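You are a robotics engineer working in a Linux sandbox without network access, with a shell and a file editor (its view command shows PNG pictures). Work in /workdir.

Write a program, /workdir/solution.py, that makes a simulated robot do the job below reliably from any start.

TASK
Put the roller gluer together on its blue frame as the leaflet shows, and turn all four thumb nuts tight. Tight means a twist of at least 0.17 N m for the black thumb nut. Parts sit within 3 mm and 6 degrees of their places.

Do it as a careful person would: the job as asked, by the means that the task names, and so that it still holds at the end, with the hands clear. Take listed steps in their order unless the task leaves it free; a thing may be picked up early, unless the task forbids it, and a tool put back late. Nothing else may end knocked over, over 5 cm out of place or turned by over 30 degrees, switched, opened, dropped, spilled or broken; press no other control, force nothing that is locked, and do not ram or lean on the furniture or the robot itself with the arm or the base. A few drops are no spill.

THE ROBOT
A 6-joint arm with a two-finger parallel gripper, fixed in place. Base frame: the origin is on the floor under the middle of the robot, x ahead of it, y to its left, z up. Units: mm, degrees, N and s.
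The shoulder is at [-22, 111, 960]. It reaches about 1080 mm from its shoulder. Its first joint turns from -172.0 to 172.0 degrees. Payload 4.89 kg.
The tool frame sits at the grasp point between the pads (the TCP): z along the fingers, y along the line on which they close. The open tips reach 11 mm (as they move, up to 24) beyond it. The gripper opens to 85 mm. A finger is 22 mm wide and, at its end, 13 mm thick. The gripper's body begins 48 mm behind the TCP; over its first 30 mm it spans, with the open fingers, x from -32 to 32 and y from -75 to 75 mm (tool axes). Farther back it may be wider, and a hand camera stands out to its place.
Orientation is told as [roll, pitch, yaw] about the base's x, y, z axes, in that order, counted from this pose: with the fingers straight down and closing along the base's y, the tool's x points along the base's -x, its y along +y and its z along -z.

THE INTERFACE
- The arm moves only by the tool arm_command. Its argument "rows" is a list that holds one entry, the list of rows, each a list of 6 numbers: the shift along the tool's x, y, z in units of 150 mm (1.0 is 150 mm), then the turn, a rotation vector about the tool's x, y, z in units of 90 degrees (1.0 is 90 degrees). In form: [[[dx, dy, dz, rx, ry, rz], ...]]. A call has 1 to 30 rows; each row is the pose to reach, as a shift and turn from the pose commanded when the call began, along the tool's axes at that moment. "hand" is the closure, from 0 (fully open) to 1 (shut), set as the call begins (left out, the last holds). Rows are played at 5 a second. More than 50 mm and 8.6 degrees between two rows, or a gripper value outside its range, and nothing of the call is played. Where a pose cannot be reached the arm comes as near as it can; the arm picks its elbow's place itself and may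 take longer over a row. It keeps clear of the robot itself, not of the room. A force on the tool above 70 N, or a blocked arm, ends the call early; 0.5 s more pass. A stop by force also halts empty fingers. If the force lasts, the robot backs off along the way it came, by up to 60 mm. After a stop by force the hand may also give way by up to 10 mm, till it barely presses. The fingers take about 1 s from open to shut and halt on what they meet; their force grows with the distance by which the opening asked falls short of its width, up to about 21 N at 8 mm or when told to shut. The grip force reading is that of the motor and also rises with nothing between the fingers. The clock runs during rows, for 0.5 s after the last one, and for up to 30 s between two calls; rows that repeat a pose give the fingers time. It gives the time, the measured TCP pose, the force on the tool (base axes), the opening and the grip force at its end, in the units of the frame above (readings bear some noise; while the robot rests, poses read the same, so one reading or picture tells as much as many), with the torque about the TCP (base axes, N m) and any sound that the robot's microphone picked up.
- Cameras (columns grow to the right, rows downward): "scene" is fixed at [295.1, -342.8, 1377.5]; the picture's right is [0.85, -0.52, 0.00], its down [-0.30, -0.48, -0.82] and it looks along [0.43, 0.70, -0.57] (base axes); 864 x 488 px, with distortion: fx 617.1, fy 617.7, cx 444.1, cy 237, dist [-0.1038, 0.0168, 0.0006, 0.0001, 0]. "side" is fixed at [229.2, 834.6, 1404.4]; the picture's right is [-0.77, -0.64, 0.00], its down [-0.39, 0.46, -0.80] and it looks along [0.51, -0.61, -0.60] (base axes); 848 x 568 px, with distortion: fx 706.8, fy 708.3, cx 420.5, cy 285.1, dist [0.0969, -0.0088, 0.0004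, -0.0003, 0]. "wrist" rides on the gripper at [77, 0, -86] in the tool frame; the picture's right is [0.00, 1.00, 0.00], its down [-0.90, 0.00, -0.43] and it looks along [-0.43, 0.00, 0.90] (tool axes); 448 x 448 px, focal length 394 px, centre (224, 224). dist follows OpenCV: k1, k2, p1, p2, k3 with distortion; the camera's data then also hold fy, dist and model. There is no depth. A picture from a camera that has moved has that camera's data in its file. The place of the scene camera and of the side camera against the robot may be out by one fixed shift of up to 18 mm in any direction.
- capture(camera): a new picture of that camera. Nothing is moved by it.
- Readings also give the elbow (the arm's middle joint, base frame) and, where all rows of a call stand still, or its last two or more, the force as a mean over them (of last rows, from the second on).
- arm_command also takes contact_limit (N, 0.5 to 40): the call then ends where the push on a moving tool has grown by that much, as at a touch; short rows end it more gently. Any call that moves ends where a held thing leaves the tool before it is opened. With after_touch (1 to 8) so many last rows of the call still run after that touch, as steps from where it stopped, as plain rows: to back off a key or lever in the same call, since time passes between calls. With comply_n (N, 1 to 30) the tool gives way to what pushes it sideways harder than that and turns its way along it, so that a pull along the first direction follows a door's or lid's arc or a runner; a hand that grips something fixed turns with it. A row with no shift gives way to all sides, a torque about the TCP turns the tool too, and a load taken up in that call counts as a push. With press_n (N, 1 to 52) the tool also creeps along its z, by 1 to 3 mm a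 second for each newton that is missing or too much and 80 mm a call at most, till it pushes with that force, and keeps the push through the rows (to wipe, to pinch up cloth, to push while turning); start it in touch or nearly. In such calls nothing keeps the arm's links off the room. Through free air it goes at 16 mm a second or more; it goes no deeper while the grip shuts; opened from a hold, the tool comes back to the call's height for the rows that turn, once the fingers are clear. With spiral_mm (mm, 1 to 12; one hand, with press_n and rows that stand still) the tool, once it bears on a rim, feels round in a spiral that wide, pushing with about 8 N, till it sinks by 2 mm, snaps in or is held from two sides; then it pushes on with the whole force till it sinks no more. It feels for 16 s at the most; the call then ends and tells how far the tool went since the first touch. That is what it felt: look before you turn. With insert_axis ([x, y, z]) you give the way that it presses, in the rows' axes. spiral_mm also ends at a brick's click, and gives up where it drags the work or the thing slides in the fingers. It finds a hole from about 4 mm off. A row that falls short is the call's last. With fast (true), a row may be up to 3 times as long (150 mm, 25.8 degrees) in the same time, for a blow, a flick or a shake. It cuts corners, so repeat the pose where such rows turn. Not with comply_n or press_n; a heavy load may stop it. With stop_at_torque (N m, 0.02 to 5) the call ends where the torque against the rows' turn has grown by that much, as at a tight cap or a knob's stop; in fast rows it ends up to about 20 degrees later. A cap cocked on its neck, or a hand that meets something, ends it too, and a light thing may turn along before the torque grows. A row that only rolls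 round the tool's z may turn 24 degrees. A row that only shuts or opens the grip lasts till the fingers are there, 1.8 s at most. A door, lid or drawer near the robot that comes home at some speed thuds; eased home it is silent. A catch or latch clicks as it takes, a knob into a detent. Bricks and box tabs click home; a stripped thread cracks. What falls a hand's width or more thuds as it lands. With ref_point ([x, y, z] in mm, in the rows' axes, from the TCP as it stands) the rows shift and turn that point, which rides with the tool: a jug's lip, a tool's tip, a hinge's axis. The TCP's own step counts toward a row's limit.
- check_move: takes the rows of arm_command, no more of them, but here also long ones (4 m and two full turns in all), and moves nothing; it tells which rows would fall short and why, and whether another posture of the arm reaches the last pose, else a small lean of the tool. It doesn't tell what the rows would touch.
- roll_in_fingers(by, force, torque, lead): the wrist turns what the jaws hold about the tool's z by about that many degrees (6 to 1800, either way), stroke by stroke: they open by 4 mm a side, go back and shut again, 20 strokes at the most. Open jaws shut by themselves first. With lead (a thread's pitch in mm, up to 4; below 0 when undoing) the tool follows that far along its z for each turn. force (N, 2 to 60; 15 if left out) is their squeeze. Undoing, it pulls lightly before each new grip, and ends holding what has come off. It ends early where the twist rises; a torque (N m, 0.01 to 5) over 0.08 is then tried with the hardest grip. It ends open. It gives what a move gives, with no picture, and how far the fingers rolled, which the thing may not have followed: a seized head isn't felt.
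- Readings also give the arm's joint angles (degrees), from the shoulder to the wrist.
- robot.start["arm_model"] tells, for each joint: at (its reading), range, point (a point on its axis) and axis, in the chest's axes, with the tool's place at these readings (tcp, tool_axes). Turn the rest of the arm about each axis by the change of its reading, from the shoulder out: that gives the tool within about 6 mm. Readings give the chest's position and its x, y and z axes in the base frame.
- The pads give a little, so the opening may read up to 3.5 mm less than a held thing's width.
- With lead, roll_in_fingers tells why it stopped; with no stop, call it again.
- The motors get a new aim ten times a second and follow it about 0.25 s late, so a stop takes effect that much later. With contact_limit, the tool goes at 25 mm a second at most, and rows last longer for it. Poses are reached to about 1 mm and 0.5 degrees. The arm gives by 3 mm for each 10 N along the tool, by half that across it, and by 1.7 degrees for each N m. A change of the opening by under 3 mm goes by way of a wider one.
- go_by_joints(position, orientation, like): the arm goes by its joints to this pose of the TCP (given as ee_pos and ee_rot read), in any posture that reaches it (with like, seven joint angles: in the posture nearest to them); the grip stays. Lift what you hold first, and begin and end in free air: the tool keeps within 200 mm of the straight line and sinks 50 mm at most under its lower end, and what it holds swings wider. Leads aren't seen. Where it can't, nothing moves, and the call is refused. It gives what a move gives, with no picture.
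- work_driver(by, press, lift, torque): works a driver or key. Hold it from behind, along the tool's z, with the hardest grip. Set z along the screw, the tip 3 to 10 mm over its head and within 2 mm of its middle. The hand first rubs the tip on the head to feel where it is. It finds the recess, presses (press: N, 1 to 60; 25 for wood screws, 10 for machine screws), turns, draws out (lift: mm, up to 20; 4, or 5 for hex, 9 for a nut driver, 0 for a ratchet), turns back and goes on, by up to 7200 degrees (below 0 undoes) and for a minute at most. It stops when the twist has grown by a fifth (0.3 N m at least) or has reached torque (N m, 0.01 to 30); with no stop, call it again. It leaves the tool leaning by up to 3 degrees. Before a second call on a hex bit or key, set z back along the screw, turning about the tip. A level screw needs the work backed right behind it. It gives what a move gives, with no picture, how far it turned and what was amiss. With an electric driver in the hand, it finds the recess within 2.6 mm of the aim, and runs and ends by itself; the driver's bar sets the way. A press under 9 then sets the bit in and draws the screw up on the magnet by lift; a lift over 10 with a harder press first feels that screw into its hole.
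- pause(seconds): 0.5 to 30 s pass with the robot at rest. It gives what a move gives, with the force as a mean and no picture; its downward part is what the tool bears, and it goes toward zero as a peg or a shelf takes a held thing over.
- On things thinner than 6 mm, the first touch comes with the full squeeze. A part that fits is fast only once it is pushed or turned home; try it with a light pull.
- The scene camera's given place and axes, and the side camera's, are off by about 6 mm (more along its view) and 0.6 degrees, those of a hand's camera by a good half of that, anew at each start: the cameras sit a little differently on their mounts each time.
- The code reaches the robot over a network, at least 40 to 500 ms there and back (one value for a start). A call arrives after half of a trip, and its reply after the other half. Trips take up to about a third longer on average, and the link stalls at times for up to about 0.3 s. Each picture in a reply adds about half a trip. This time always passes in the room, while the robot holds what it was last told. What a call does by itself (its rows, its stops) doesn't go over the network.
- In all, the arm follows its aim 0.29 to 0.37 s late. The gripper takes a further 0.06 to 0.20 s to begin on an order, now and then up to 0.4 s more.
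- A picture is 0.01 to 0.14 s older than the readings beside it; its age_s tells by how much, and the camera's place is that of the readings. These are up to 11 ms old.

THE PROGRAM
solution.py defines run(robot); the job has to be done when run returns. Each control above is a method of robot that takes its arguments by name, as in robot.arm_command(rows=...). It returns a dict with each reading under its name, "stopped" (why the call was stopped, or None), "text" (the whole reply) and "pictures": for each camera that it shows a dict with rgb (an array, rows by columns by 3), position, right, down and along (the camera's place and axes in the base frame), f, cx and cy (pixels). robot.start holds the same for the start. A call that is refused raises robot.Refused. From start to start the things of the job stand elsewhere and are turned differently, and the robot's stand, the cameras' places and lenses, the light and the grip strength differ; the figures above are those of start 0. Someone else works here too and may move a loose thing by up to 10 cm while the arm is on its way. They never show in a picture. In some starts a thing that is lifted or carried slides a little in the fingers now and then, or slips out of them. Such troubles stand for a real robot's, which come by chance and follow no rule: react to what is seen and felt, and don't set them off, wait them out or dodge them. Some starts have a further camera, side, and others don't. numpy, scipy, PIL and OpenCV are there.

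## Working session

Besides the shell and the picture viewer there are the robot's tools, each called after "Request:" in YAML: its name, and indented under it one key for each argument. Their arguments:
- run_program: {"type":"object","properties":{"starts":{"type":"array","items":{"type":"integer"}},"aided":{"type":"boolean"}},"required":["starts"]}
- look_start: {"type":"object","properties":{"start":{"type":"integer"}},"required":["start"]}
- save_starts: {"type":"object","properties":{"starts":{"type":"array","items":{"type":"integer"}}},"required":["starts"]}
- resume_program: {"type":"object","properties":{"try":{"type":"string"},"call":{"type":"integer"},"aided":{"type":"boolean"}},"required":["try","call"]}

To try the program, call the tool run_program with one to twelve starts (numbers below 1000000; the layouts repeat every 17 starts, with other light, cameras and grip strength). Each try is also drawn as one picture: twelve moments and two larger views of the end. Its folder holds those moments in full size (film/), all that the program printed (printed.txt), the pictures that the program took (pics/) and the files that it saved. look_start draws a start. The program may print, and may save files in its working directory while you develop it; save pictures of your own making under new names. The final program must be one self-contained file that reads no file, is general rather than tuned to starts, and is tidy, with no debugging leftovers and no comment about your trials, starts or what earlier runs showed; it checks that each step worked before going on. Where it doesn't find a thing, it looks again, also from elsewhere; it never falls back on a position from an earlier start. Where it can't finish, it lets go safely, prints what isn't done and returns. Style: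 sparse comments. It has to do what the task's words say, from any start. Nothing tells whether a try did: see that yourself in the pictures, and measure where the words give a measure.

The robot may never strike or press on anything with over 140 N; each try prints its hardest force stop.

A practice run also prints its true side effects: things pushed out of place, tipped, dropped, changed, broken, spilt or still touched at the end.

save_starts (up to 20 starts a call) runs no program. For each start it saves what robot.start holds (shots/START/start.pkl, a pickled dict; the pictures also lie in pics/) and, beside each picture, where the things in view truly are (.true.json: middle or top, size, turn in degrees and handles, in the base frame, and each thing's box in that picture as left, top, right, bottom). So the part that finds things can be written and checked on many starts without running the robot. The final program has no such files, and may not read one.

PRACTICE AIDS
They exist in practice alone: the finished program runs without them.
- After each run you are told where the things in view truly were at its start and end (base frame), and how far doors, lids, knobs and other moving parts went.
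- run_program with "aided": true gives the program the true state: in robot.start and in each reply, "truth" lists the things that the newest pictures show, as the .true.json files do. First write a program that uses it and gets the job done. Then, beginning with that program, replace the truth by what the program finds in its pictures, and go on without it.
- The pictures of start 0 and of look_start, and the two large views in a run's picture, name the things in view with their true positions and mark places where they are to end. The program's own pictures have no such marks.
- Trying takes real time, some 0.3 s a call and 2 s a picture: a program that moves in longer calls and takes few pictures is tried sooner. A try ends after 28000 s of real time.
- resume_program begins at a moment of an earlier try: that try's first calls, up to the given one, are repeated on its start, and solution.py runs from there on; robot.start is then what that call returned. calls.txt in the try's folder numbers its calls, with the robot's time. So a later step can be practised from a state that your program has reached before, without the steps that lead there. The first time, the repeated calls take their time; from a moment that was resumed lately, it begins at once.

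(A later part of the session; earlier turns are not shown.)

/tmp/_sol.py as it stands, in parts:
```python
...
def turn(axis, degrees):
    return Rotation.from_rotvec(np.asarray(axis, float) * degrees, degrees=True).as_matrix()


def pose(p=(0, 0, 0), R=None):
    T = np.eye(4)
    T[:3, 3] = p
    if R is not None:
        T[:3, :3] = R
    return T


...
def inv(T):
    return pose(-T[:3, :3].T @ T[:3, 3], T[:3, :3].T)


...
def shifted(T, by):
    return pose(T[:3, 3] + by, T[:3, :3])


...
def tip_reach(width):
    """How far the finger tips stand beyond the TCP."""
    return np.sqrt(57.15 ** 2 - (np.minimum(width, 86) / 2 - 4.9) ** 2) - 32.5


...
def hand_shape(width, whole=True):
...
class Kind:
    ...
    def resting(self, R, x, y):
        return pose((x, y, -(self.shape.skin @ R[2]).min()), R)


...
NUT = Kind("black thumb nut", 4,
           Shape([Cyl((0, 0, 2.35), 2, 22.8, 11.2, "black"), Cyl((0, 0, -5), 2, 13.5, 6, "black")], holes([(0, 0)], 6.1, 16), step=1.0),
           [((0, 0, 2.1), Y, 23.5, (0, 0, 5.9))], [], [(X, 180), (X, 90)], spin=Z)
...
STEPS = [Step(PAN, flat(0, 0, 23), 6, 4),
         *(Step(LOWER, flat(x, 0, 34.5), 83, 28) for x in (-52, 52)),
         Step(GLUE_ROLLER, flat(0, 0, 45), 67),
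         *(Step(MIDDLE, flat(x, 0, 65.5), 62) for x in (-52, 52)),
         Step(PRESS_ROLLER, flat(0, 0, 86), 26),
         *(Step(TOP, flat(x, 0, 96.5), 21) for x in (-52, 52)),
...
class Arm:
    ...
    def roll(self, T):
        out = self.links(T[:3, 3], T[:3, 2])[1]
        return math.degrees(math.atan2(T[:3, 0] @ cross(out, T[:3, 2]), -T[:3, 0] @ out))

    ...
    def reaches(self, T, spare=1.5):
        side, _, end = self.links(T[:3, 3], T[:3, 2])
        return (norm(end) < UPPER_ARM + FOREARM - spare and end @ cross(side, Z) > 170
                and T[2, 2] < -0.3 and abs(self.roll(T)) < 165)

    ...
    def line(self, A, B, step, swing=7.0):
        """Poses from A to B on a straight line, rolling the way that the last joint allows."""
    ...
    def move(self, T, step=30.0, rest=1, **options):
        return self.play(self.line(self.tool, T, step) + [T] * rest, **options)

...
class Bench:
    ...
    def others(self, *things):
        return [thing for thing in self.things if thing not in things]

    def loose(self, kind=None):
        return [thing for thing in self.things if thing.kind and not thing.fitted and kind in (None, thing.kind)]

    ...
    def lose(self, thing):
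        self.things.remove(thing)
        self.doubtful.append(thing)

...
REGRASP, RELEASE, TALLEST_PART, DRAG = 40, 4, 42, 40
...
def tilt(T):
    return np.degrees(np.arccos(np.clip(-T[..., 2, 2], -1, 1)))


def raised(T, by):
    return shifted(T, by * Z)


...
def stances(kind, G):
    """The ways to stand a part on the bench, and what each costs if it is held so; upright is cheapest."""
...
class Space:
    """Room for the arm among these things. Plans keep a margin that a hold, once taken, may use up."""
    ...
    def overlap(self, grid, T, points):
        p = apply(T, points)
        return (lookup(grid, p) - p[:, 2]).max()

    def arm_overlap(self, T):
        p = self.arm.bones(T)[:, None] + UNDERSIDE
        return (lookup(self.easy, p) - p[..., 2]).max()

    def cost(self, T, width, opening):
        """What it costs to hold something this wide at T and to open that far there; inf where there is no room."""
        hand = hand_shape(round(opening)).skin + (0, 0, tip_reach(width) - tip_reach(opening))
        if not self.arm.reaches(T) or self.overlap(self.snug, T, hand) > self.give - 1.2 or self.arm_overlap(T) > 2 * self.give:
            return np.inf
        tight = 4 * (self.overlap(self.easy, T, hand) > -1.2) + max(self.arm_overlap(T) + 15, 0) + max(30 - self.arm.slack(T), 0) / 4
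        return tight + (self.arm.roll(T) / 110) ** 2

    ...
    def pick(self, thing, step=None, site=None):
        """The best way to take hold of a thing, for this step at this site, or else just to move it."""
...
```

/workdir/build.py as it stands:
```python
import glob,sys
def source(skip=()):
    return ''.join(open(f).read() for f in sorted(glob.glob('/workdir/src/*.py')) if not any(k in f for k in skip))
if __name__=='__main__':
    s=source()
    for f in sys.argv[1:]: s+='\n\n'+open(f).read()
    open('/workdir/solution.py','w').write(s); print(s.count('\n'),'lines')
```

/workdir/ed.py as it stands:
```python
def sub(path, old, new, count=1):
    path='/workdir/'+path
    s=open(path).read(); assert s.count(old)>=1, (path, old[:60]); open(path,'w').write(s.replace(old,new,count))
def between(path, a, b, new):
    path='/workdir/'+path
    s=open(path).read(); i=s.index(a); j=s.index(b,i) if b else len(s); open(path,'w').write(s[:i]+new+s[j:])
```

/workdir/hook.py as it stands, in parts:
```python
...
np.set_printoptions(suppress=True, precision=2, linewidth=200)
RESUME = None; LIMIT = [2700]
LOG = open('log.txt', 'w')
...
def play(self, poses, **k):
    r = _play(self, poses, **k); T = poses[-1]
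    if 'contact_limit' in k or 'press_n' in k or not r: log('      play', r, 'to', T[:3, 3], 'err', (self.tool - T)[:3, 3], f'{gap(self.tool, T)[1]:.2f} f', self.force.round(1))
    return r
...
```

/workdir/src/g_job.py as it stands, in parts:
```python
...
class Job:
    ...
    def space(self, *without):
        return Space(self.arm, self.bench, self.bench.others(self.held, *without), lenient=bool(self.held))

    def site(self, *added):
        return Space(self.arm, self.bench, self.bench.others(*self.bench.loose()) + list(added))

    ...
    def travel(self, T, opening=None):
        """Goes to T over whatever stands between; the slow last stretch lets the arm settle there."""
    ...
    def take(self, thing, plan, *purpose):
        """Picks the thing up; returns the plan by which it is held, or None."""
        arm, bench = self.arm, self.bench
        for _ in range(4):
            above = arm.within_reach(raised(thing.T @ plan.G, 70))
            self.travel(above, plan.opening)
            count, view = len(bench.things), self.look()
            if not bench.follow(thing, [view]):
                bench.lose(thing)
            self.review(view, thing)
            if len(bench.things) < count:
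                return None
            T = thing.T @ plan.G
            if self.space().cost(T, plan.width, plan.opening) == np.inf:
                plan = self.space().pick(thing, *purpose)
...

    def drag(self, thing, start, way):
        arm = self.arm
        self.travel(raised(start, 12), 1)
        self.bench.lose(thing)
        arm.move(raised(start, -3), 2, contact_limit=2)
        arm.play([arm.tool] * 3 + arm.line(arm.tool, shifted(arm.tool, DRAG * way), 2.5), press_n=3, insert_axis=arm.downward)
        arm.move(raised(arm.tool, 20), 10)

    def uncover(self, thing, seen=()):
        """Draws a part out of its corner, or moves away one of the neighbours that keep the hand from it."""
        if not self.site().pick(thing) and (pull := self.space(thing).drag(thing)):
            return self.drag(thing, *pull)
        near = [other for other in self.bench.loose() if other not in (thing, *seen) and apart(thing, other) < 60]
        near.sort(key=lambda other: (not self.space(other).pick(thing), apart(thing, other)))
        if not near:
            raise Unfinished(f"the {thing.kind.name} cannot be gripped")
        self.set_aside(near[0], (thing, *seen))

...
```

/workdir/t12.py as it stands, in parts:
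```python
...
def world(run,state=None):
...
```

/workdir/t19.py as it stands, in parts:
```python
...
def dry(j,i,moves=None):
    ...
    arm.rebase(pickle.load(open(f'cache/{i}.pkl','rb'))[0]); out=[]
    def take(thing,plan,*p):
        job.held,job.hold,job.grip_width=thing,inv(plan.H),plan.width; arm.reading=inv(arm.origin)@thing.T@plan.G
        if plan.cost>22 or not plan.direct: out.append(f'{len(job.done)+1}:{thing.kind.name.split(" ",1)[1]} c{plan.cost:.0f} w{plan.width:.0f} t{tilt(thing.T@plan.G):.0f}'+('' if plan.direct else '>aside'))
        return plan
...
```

```bash
cd /workdir && python - <<'EOF'
from ed import *
between('src/g_job.py','    def drag(self, thing, start, way):','        near = [other for other in self.bench.loose()',
'''    def draw_out(self, thing):
        """Draws a part into the open if the frame keeps the hand from a good grip on it, or if grips keep failing."""
        here, alone = self.site().pick(thing), Space(self.arm, self.bench, []).pick(thing)
        awkward = len(thing.shunned) > 2 or not here or alone and here.cost > alone.cost + 30
        pull = awkward and thing.kind.spin is not X and self.space(thing).drag(thing)
        if pull:
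            self.drag(thing, *pull)
        return bool(pull)

    def drag(self, thing, start, way):
        arm = self.arm
        self.travel(raised(start, 14), 1)
        self.bench.lose(thing)
        arm.move(raised(start, -2), 2, contact_limit=2)
        arm.play([arm.tool] * 3 + arm.line(arm.tool, shifted(arm.tool, DRAG * way), 2.5), press_n=3, insert_axis=arm.downward)
        arm.move(raised(arm.tool, 20), 10)

    def uncover(self, thing, seen=()):
        """Moves away one of the neighbours that keep the hand from a part, unless it has to be drawn out of a corner."""
        if self.draw_out(thing):
            return
''')
sub('src/g_job.py','''        arm, bench = self.arm, self.bench
        for _ in range(4):
            above =''','''        arm, bench = self.arm, self.bench
        if plan.cost > 40 and self.draw_out(thing):
            return None
        for _ in range(4):
            above =''')
sub('t19.py','''    def take(thing,plan,*p):
''','''    def take(thing,plan,*p):
        if plan.cost>40 and job.draw_out(thing): return None
''')
EOF
grep -n "shunned" src/*.py; python build.py hook.py && OMP_NUM_THREADS=1 python t19.py '[(9,9),(12,12)]'
```

```text
src/b_model.py:147:        self.fitted, self.tight, self.shunned, self.cached = False, False, [], (None, None)
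src/f_plan.py:151:        for T in thing.shunned:
src/g_job.py:204:            thing.shunned.append(T)
src/g_job.py:210:        self.held, self.grip_width, thing.shunned = thing, arm.width, []
src/g_job.py:279:        awkward = len(thing.shunned) > 2 or not here or alone and here.cost > alone.cost + 30
1921 lines
9 9 ['1:SHOVE yellow rubber buffer [1. 0.] t52 z8.0'] 70
12 12 ['1:glue pan c115 w3 t32>aside', '1:glue roller c11 w17 t2>aside', '3:lower bearing c33 w19 t25', '6:middle bearing c54 w34 t15>aside', '7:press roller c46 w44 t0', '9:top bearing c54 w34 t15>aside', '12:rubber buffer c60 w18 t25', '16:guide bar c51 w18 t25'] 85
```

```bash
cd /workdir && python - <<'EOF'
from ed import *
sub('src/g_job.py','if plan.cost > 40 and self.draw_out(thing):','if (plan.cost > 40 or thing.shunned) and self.draw_out(thing):')
EOF
sed -i 's/LIMIT = \[2700\]/LIMIT = [3600]/' hook.py; python build.py hook.py
```

```text
1921 lines
```

Request:
run_program:
  starts: [43,18,37,27,32,33,22,28]

```text
start 43: the program ran to its end; ended at 1322 s after 302 calls; force stops 0; side effects: none; picture: runs/026_start43/film.png
truly, at the start (base frame, mm): brass lower bearing middle [597.0, 324.0, 750.0], turned -58.0 degrees; brass lower bearing middle [444.0, 414.0, 750.0], turned -100.0 degrees; white middle bearing middle [612.0, 396.0, 760.0], turned 97.0 degrees; white middle bearing middle [456.0, 357.0, 760.0], turned -113.0 degrees; red top bearing middle [556.0, 393.0, 750.0], turned 85.0 degrees; red top bearing middle [580.0, 435.0, 750.0], turned -100.0 degrees; orange glue pan middle [716.0, 424.0, 752.0], turned -126.0 degrees; brass glue roller middle [674.0, 107.0, 764.0], turned -170.0 degrees; green press roller middle [743.0, 224.0, 762.0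], turned -43.0 degrees; silver bridge plate middle [593.0, -7.0, 753.0], turned -8.0 degrees; yellow rubber buffer middle [513.0, 143.0, 745.0], turned 109.0 degrees; yellow rubber buffer middle [655.0, 78.0, 745.0], turned 104.0 degrees; cream feed plate middle [769.0, 110.0, 745.0], turned -98.0 degrees; purple guide bar middle [762.0, 358.0, 747.0], turned -88.0 degrees; black thumb nut middle [461.0, 79.0, 748.0], turned 173.0 degrees; black thumb nut middle [534.0, 336.0, 748.0], turned -42.0 degrees
truly, at the end (base frame, mm): brass lower bearing middle [575.0, 257.0, 774.0], turned -89.0 degrees; brass lower bearing middle [575.0, 153.0, 774.0], turned -90.0 degrees; white middle bearing middle [575.0, 153.0, 805.0], turned 90.0 degrees; white middle bearing middle [575.0, 257.0, 805.0], turned -90.0 degrees; red top bearing middle [575.0, 258.0, 836.0], turned 90.0 degrees; red top bearing middle [575.0, 154.0, 836.0], turned -90.0 degrees; orange glue pan middle [575.0, 205.0, 764.0], turned -90.0 degrees; brass glue roller middle [575.0, 192.0, 785.0], turned -90.0 degrees; green press roller middle [575.0, 205.0, 825.0], turned 90.0 degrees; silver bridge plate middle [575.0, 206.0, 859.0], turned 90.0 degrees; yellow rubber buffer middle [556.0, 257.0, 859.0], turned 127.0 degrees; yellow rubber buffer middle [595.0, 152.0, 859.0], turned -159.0 degrees; cream feed plate middle [488.0, 197.0, 804.0], turned -90.0 degrees; purple guide bar middle [478.0, 178.0, 816.0], turned -90.0 degrees; black thumb nut middle [555.0, 257.0, 872.0], turned 65.0 degrees; black thumb nut middle [507.0, 179.0, 831.0], turned -124.0 degrees
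The gluer is together, and its four thumb nuts are tight.
done 18 calls 302 1915s

start 18: the program ran to its end; ended at 1304 s after 305 calls; force stops 0; side effects: none; picture: runs/026_start18/film.png
truly, at the start (base frame, mm): brass lower bearing middle [562.0, 389.0, 750.0], turned 176.0 degrees; brass lower bearing middle [499.0, 216.0, 750.0], turned -163.0 degrees; white middle bearing middle [468.0, 33.0, 760.0], turned -24.0 degrees; white middle bearing middle [634.0, 419.0, 760.0], turned 172.0 degrees; red top bearing middle [537.0, 309.0, 750.0], turned 66.0 degrees; red top bearing middle [478.0, 404.0, 750.0], turned -114.0 degrees; orange glue pan middle [767.0, 371.0, 752.0], turned 78.0 degrees; brass glue roller middle [738.0, 171.0, 776.0], turned -90.0 degrees; green press roller middle [603.0, 46.0, 756.0], turned -170.0 degrees; silver bridge plate middle [713.0, -55.0, 753.0], turned 2.0 degrees; yellow rubber buffer middle [800.0, 248.0, 745.0], turned 141.0 degrees; yellow rubber buffer middle [579.0, 253.0, 745.0], turned 57.0 degrees; cream feed plate middle [754.0, 52.0, 745.0], turned 82.0 degrees; purple guide bar middle [652.0, 334.0, 747.0], turned -132.0 degrees; black thumb nut middle [446.0, 272.0, 748.0], turned 149.0 degrees; black thumb nut middle [475.0, -62.0, 748.0], turned -58.0 degrees
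truly, at the end (base frame, mm): brass lower bearing middle [575.0, 207.0, 774.0], turned -90.0 degrees; brass lower bearing middle [575.0, 103.0, 774.0], turned -90.0 degrees; white middle bearing middle [575.0, 207.0, 805.0], turned 89.0 degrees; white middle bearing middle [575.0, 103.0, 805.0], turned -90.0 degrees; red top bearing middle [575.0, 103.0, 836.0], turned 90.0 degrees; red top bearing middle [575.0, 208.0, 836.0], turned -90.0 degrees; orange glue pan middle [575.0, 155.0, 764.0], turned -90.0 degrees; brass glue roller middle [575.0, 142.0, 785.0], turned -90.0 degrees; green press roller middle [575.0, 156.0, 825.0], turned -90.0 degrees; silver bridge plate middle [576.0, 156.0, 859.0], turned 90.0 degrees; yellow rubber buffer middle [595.0, 103.0, 859.0], turned 141.0 degrees; yellow rubber buffer middle [556.0, 208.0, 859.0], turned -157.0 degrees; cream feed plate middle [487.0, 145.0, 804.0], turned -90.0 degrees; purple guide bar middle [480.0, 129.0, 816.0], turned -90.0 degrees; black thumb nut middle [555.0, 207.0, 872.0], turned 1.0 degrees; black thumb nut middle [507.0, 129.0, 831.0], turned -165.0 degrees
The gluer is together, and its four thumb nuts are tight.
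done 18 calls 305 1878s

start 37: the program ran to its end; ended at 1218 s after 302 calls; force stops 0; side effects: none; picture: runs/026_start37/film.png
truly, at the start (base frame, mm): brass lower bearing middle [710.0, 287.0, 750.0], turned -132.0 degrees; brass lower bearing middle [769.0, 334.0, 750.0], turned -99.0 degrees; white middle bearing middle [639.0, 75.0, 760.0], turned 140.0 degrees; white middle bearing middle [848.0, 356.0, 760.0], turned -155.0 degrees; red top bearing middle [641.0, 264.0, 750.0], turned -103.0 degrees; red top bearing middle [697.0, 221.0, 750.0], turned 18.0 degrees; orange glue pan middle [966.0, 316.0, 752.0], turned -87.0 degrees; brass glue roller middle [949.0, 64.0, 773.0], turned -42.0 degrees; green press roller middle [685.0, -8.0, 756.0], turned 177.0 degrees; silver bridge plate middle [918.0, -62.0, 753.0], turned -6.0 degrees; yellow rubber buffer middle [758.0, 44.0, 745.0], turned 170.0 degrees; yellow rubber buffer middle [817.0, -35.0, 745.0], turned 120.0 degrees; cream feed plate middle [923.0, 50.0, 745.0], turned -125.0 degrees; purple guide bar middle [687.0, 403.0, 747.0], turned 64.0 degrees; black thumb nut middle [656.0, -73.0, 748.0], turned 6.0 degrees; black thumb nut middle [635.0, 219.0, 748.0], turned 41.0 degrees
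truly, at the end (base frame, mm): brass lower bearing middle [775.0, 207.0, 774.0], turned -90.0 degrees; brass lower bearing middle [775.0, 103.0, 774.0], turned -90.0 degrees; white middle bearing middle [775.0, 103.0, 805.0], turned -90.0 degrees; white middle bearing middle [775.0, 207.0, 805.0], turned -90.0 degrees; red top bearing middle [775.0, 208.0, 836.0], turned -90.0 degrees; red top bearing middle [775.0, 103.0, 836.0], turned 90.0 degrees; orange glue pan middle [775.0, 155.0, 764.0], turned -90.0 degrees; brass glue roller middle [775.0, 142.0, 785.0], turned -90.0 degrees; green press roller middle [775.0, 155.0, 825.0], turned -90.0 degrees; silver bridge plate middle [776.0, 156.0, 859.0], turned 90.0 degrees; yellow rubber buffer middle [756.0, 208.0, 859.0], turned -22.0 degrees; yellow rubber buffer middle [794.0, 103.0, 859.0], turned 48.0 degrees; cream feed plate middle [688.0, 146.0, 804.0], turned -90.0 degrees; purple guide bar middle [679.0, 130.0, 816.0], turned 90.0 degrees; black thumb nut middle [648.0, -68.0, 751.0], turned -75.0 degrees; black thumb nut middle [794.0, 103.0, 872.0], turned -84.0 degrees
Stopped: no room to lay down the black thumb nut.
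Not fitted: black thumb nut
done 17 calls 302 1718s

start 27: the program ran to its end; ended at 1326 s after 315 calls; force stops 0; side effects: none; picture: runs/026_start27/film.png
truly, at the start (base frame, mm): brass lower bearing middle [629.0, 395.0, 750.0], turned 125.0 degrees; brass lower bearing middle [816.0, 475.0, 750.0], turned 52.0 degrees; white middle bearing middle [927.0, 491.0, 760.0], turned -136.0 degrees; white middle bearing middle [719.0, 123.0, 760.0], turned 104.0 degrees; red top bearing middle [688.0, 390.0, 750.0], turned 61.0 degrees; red top bearing middle [973.0, 269.0, 750.0], turned 105.0 degrees; orange glue pan middle [628.0, 507.0, 752.0], turned -75.0 degrees; brass glue roller middle [869.0, 205.0, 764.0], turned 178.0 degrees; green press roller middle [846.0, 370.0, 756.0], turned 180.0 degrees; silver bridge plate middle [836.0, 44.0, 753.0], turned 0.0 degrees; yellow rubber buffer middle [651.0, 317.0, 745.0], turned 19.0 degrees; yellow rubber buffer middle [584.0, 128.0, 745.0], turned -168.0 degrees; cream feed plate middle [865.0, 134.0, 745.0], turned -92.0 degrees; purple guide bar middle [973.0, 357.0, 747.0], turned -145.0 degrees; black thumb nut middle [570.0, 50.0, 748.0], turned -102.0 degrees; black thumb nut middle [643.0, 144.0, 748.0], turned 129.0 degrees
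truly, at the end (base frame, mm): brass lower bearing middle [725.0, 203.0, 774.0], turned 89.0 degrees; brass lower bearing middle [725.0, 307.0, 774.0], turned 90.0 degrees; white middle bearing middle [725.0, 203.0, 805.0], turned -90.0 degrees; white middle bearing middle [725.0, 308.0, 805.0], turned 90.0 degrees; red top bearing middle [725.0, 308.0, 836.0], turned 90.0 degrees; red top bearing middle [725.0, 203.0, 836.0], turned 90.0 degrees; orange glue pan middle [725.0, 255.0, 764.0], turned 90.0 degrees; brass glue roller middle [725.0, 243.0, 785.0], turned -90.0 degrees; green press roller middle [725.0, 255.0, 825.0], turned -90.0 degrees; silver bridge plate middle [726.0, 255.0, 859.0], turned 90.0 degrees; yellow rubber buffer middle [705.0, 307.0, 859.0], turned 95.0 degrees; yellow rubber buffer middle [745.0, 203.0, 859.0], turned 136.0 degrees; cream feed plate middle [638.0, 247.0, 804.0], turned -90.0 degrees; purple guide bar middle [629.0, 228.0, 816.0], turned -90.0 degrees; black thumb nut middle [744.0, 203.0, 872.0], turned 112.0 degrees; black thumb nut middle [706.0, 307.0, 872.0], turned -4.0 degrees
The gluer is together, and its four thumb nuts are tight.
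done 18 calls 315 1864s

start 32: the program ran to its end; ended at 1216 s after 278 calls; force stops 0; side effects: none; picture: runs/026_start32/film.png
truly, at the start (base frame, mm): brass lower bearing middle [708.0, 451.0, 750.0], turned -137.0 degrees; brass lower bearing middle [599.0, 193.0, 750.0], turned -146.0 degrees; white middle bearing middle [852.0, 450.0, 760.0], turned 49.0 degrees; white middle bearing middle [632.0, 441.0, 760.0], turned -108.0 degrees; red top bearing middle [913.0, 494.0, 750.0], turned 111.0 degrees; red top bearing middle [768.0, 508.0, 750.0], turned -40.0 degrees; orange glue pan middle [636.0, 365.0, 752.0], turned -78.0 degrees; brass glue roller middle [875.0, 68.0, 764.0], turned 104.0 degrees; green press roller middle [674.0, 74.0, 756.0], turned -145.0 degrees; silver bridge plate middle [919.0, 115.0, 753.0], turned 115.0 degrees; yellow rubber buffer middle [731.0, 132.0, 745.0], turned 43.0 degrees; yellow rubber buffer middle [785.0, 34.0, 745.0], turned 102.0 degrees; cream feed plate middle [803.0, 149.0, 745.0], turned 171.0 degrees; purple guide bar middle [963.0, 398.0, 747.0], turned -9.0 degrees; black thumb nut middle [581.0, 19.0, 748.0], turned 97.0 degrees; black thumb nut middle [576.0, 108.0, 748.0], turned 71.0 degrees
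truly, at the end (base frame, mm): brass lower bearing middle [725.0, 307.0, 774.0], turned -90.0 degrees; brass lower bearing middle [725.0, 203.0, 774.0], turned 90.0 degrees; white middle bearing middle [725.0, 203.0, 805.0], turned 90.0 degrees; white middle bearing middle [725.0, 307.0, 805.0], turned -90.0 degrees; red top bearing middle [725.0, 203.0, 836.0], turned 90.0 degrees; red top bearing middle [725.0, 308.0, 836.0], turned -90.0 degrees; orange glue pan middle [724.0, 256.0, 764.0], turned -90.0 degrees; brass glue roller middle [725.0, 242.0, 785.0], turned -90.0 degrees; green press roller middle [725.0, 255.0, 825.0], turned -90.0 degrees; silver bridge plate middle [725.0, 255.0, 859.0], turned -90.0 degrees; yellow rubber buffer middle [705.0, 307.0, 859.0], turned -28.0 degrees; yellow rubber buffer middle [744.0, 204.0, 859.0], turned -164.0 degrees; cream feed plate middle [638.0, 246.0, 804.0], turned -90.0 degrees; purple guide bar middle [630.0, 229.0, 816.0], turned 90.0 degrees; black thumb nut middle [744.0, 203.0, 872.0], turned -76.0 degrees; black thumb nut middle [705.0, 307.0, 872.0], turned -115.0 degrees
The gluer is together, and its four thumb nuts are tight.
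done 18 calls 278 1695s

start 33: the program ran to its end; ended at 1443 s after 348 calls; force stops 0; side effects: none; picture: runs/026_start33/film.png
truly, at the start (base frame, mm): brass lower bearing middle [596.0, 81.0, 750.0], turned -98.0 degrees; brass lower bearing middle [686.0, 353.0, 750.0], turned -53.0 degrees; white middle bearing middle [617.0, 341.0, 760.0], turned -165.0 degrees; white middle bearing middle [927.0, 14.0, 760.0], turned -11.0 degrees; red top bearing middle [696.0, 406.0, 750.0], turned 60.0 degrees; red top bearing middle [616.0, 425.0, 750.0], turned 0.0 degrees; orange glue pan middle [556.0, 415.0, 752.0], turned 176.0 degrees; brass glue roller middle [630.0, -18.0, 764.0], turned 44.0 degrees; green press roller middle [783.0, 354.0, 756.0], turned -76.0 degrees; silver bridge plate middle [800.0, -45.0, 753.0], turned -2.0 degrees; yellow rubber buffer middle [729.0, 162.0, 745.0], turned -13.0 degrees; yellow rubber buffer middle [720.0, 69.0, 745.0], turned 91.0 degrees; cream feed plate middle [803.0, 54.0, 745.0], turned -73.0 degrees; purple guide bar middle [891.0, 356.0, 747.0], turned -37.0 degrees; black thumb nut middle [592.0, 208.0, 748.0], turned -61.0 degrees; black thumb nut middle [518.0, -5.0, 748.0], turned -129.0 degrees
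truly, at the end (base frame, mm): brass lower bearing middle [675.0, 103.0, 774.0], turned -90.0 degrees; brass lower bearing middle [675.0, 207.0, 774.0], turned -90.0 degrees; white middle bearing middle [675.0, 207.0, 805.0], turned -90.0 degrees; white middle bearing middle [675.0, 103.0, 805.0], turned 91.0 degrees; red top bearing middle [675.0, 208.0, 836.0], turned 90.0 degrees; red top bearing middle [675.0, 103.0, 836.0], turned 90.0 degrees; orange glue pan middle [675.0, 155.0, 764.0], turned -90.0 degrees; brass glue roller middle [676.0, 143.0, 785.0], turned -89.0 degrees; green press roller middle [675.0, 154.0, 825.0], turned 90.0 degrees; silver bridge plate middle [676.0, 156.0, 859.0], turned 90.0 degrees; yellow rubber buffer middle [694.0, 103.0, 859.0], turned -22.0 degrees; yellow rubber buffer middle [656.0, 207.0, 859.0], turned 144.0 degrees; cream feed plate middle [587.0, 146.0, 804.0], turned -90.0 degrees; purple guide bar middle [580.0, 129.0, 816.0], turned -90.0 degrees; black thumb nut middle [552.0, 129.0, 831.0], turned -99.0 degrees; black thumb nut middle [655.0, 207.0, 872.0], turned 64.0 degrees
The gluer is together, and its four thumb nuts are tight.
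done 18 calls 348 1982s

start 22: the program ran to its end; ended at 1350 s after 306 calls; force stops 0; side effects: none; picture: runs/026_start22/film.png
truly, at the start (base frame, mm): brass lower bearing middle [696.0, 376.0, 750.0], turned 154.0 degrees; brass lower bearing middle [659.0, 295.0, 750.0], turned 145.0 degrees; white middle bearing middle [875.0, 326.0, 760.0], turned 114.0 degrees; white middle bearing middle [599.0, 478.0, 760.0], turned -164.0 degrees; red top bearing middle [591.0, 331.0, 750.0], turned -92.0 degrees; red top bearing middle [772.0, 369.0, 750.0], turned -42.0 degrees; orange glue pan middle [932.0, 431.0, 752.0], turned -43.0 degrees; brass glue roller middle [950.0, 163.0, 764.0], turned 85.0 degrees; green press roller middle [643.0, 96.0, 756.0], turned 36.0 degrees; silver bridge plate middle [873.0, -18.0, 753.0], turned 4.0 degrees; yellow rubber buffer middle [571.0, -6.0, 745.0], turned -178.0 degrees; yellow rubber buffer middle [610.0, 21.0, 745.0], turned -17.0 degrees; cream feed plate middle [837.0, 85.0, 745.0], turned 177.0 degrees; purple guide bar middle [849.0, 409.0, 747.0], turned 10.0 degrees; black thumb nut middle [604.0, 273.0, 748.0], turned -55.0 degrees; black thumb nut middle [738.0, 36.0, 748.0], turned -41.0 degrees
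truly, at the end (base frame, mm): brass lower bearing middle [725.0, 257.0, 774.0], turned 91.0 degrees; brass lower bearing middle [725.0, 153.0, 774.0], turned -90.0 degrees; white middle bearing middle [725.0, 257.0, 805.0], turned 90.0 degrees; white middle bearing middle [725.0, 153.0, 805.0], turned -90.0 degrees; red top bearing middle [725.0, 153.0, 836.0], turned -90.0 degrees; red top bearing middle [725.0, 257.0, 836.0], turned -90.0 degrees; orange glue pan middle [725.0, 206.0, 764.0], turned -90.0 degrees; brass glue roller middle [725.0, 191.0, 785.0], turned -90.0 degrees; green press roller middle [725.0, 205.0, 825.0], turned 90.0 degrees; silver bridge plate middle [725.0, 206.0, 859.0], turned 90.0 degrees; yellow rubber buffer middle [744.0, 153.0, 859.0], turned 173.0 degrees; yellow rubber buffer middle [706.0, 258.0, 859.0], turned -52.0 degrees; cream feed plate middle [639.0, 197.0, 804.0], turned -90.0 degrees; purple guide bar middle [629.0, 179.0, 816.0], turned 90.0 degrees; black thumb nut middle [744.0, 153.0, 872.0], turned 178.0 degrees; black thumb nut middle [705.0, 257.0, 872.0], turned 121.0 degrees
The gluer is together, and its four thumb nuts are tight.
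done 18 calls 306 1916s

start 28: the program ran to its end; ended at 1468 s after 318 calls; force stops 0; side effects: none; picture: runs/026_start28/film.png
truly, at the start (base frame, mm): brass lower bearing middle [814.0, -334.0, 750.0], turned 25.0 degrees; brass lower bearing middle [478.0, -242.0, 750.0], turned -34.0 degrees; white middle bearing middle [642.0, -624.0, 760.0], turned -59.0 degrees; white middle bearing middle [730.0, -281.0, 760.0], turned -60.0 degrees; red top bearing middle [610.0, -283.0, 750.0], turned -173.0 degrees; red top bearing middle [776.0, -411.0, 750.0], turned 129.0 degrees; orange glue pan middle [738.0, -540.0, 752.0], turned 21.0 degrees; brass glue roller middle [573.0, -530.0, 776.0], turned -178.0 degrees; green press roller middle [482.0, -418.0, 768.0], turned -58.0 degrees; silver bridge plate middle [343.0, -459.0, 753.0], turned -87.0 degrees; yellow rubber buffer middle [424.0, -273.0, 745.0], turned -77.0 degrees; yellow rubber buffer middle [365.0, -234.0, 745.0], turned 136.0 degrees; cream feed plate middle [444.0, -498.0, 745.0], turned 9.0 degrees; purple guide bar middle [688.0, -352.0, 747.0], turned -79.0 degrees; black thumb nut middle [540.0, -213.0, 748.0], turned 34.0 degrees; black thumb nut middle [464.0, -357.0, 748.0], turned -67.0 degrees
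truly, at the end (base frame, mm): brass lower bearing middle [607.0, -375.0, 774.0], turned 0.0 degrees; brass lower bearing middle [503.0, -375.0, 774.0], turned 0.0 degrees; white middle bearing middle [608.0, -375.0, 805.0], turned 0.0 degrees; white middle bearing middle [503.0, -375.0, 805.0], turned 0.0 degrees; red top bearing middle [503.0, -375.0, 836.0], turned -180.0 degrees; red top bearing middle [608.0, -375.0, 836.0], turned -180.0 degrees; orange glue pan middle [556.0, -375.0, 764.0], turned 180.0 degrees; brass glue roller middle [543.0, -375.0, 785.0], turned 180.0 degrees; green press roller middle [554.0, -376.0, 825.0], turned 0.0 degrees; silver bridge plate middle [555.0, -375.0, 859.0], turned 0.0 degrees; yellow rubber buffer middle [607.0, -356.0, 859.0], turned -106.0 degrees; yellow rubber buffer middle [503.0, -395.0, 859.0], turned 141.0 degrees; cream feed plate middle [546.0, -288.0, 804.0], turned -180.0 degrees; purple guide bar middle [529.0, -279.0, 816.0], turned 0.0 degrees; black thumb nut middle [529.0, -252.0, 831.0], turned -84.0 degrees; black thumb nut middle [529.0, -307.0, 831.0], turned 69.0 degrees
The gluer is together, and its four thumb nuts are tight.
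done 18 calls 318 2038s
```

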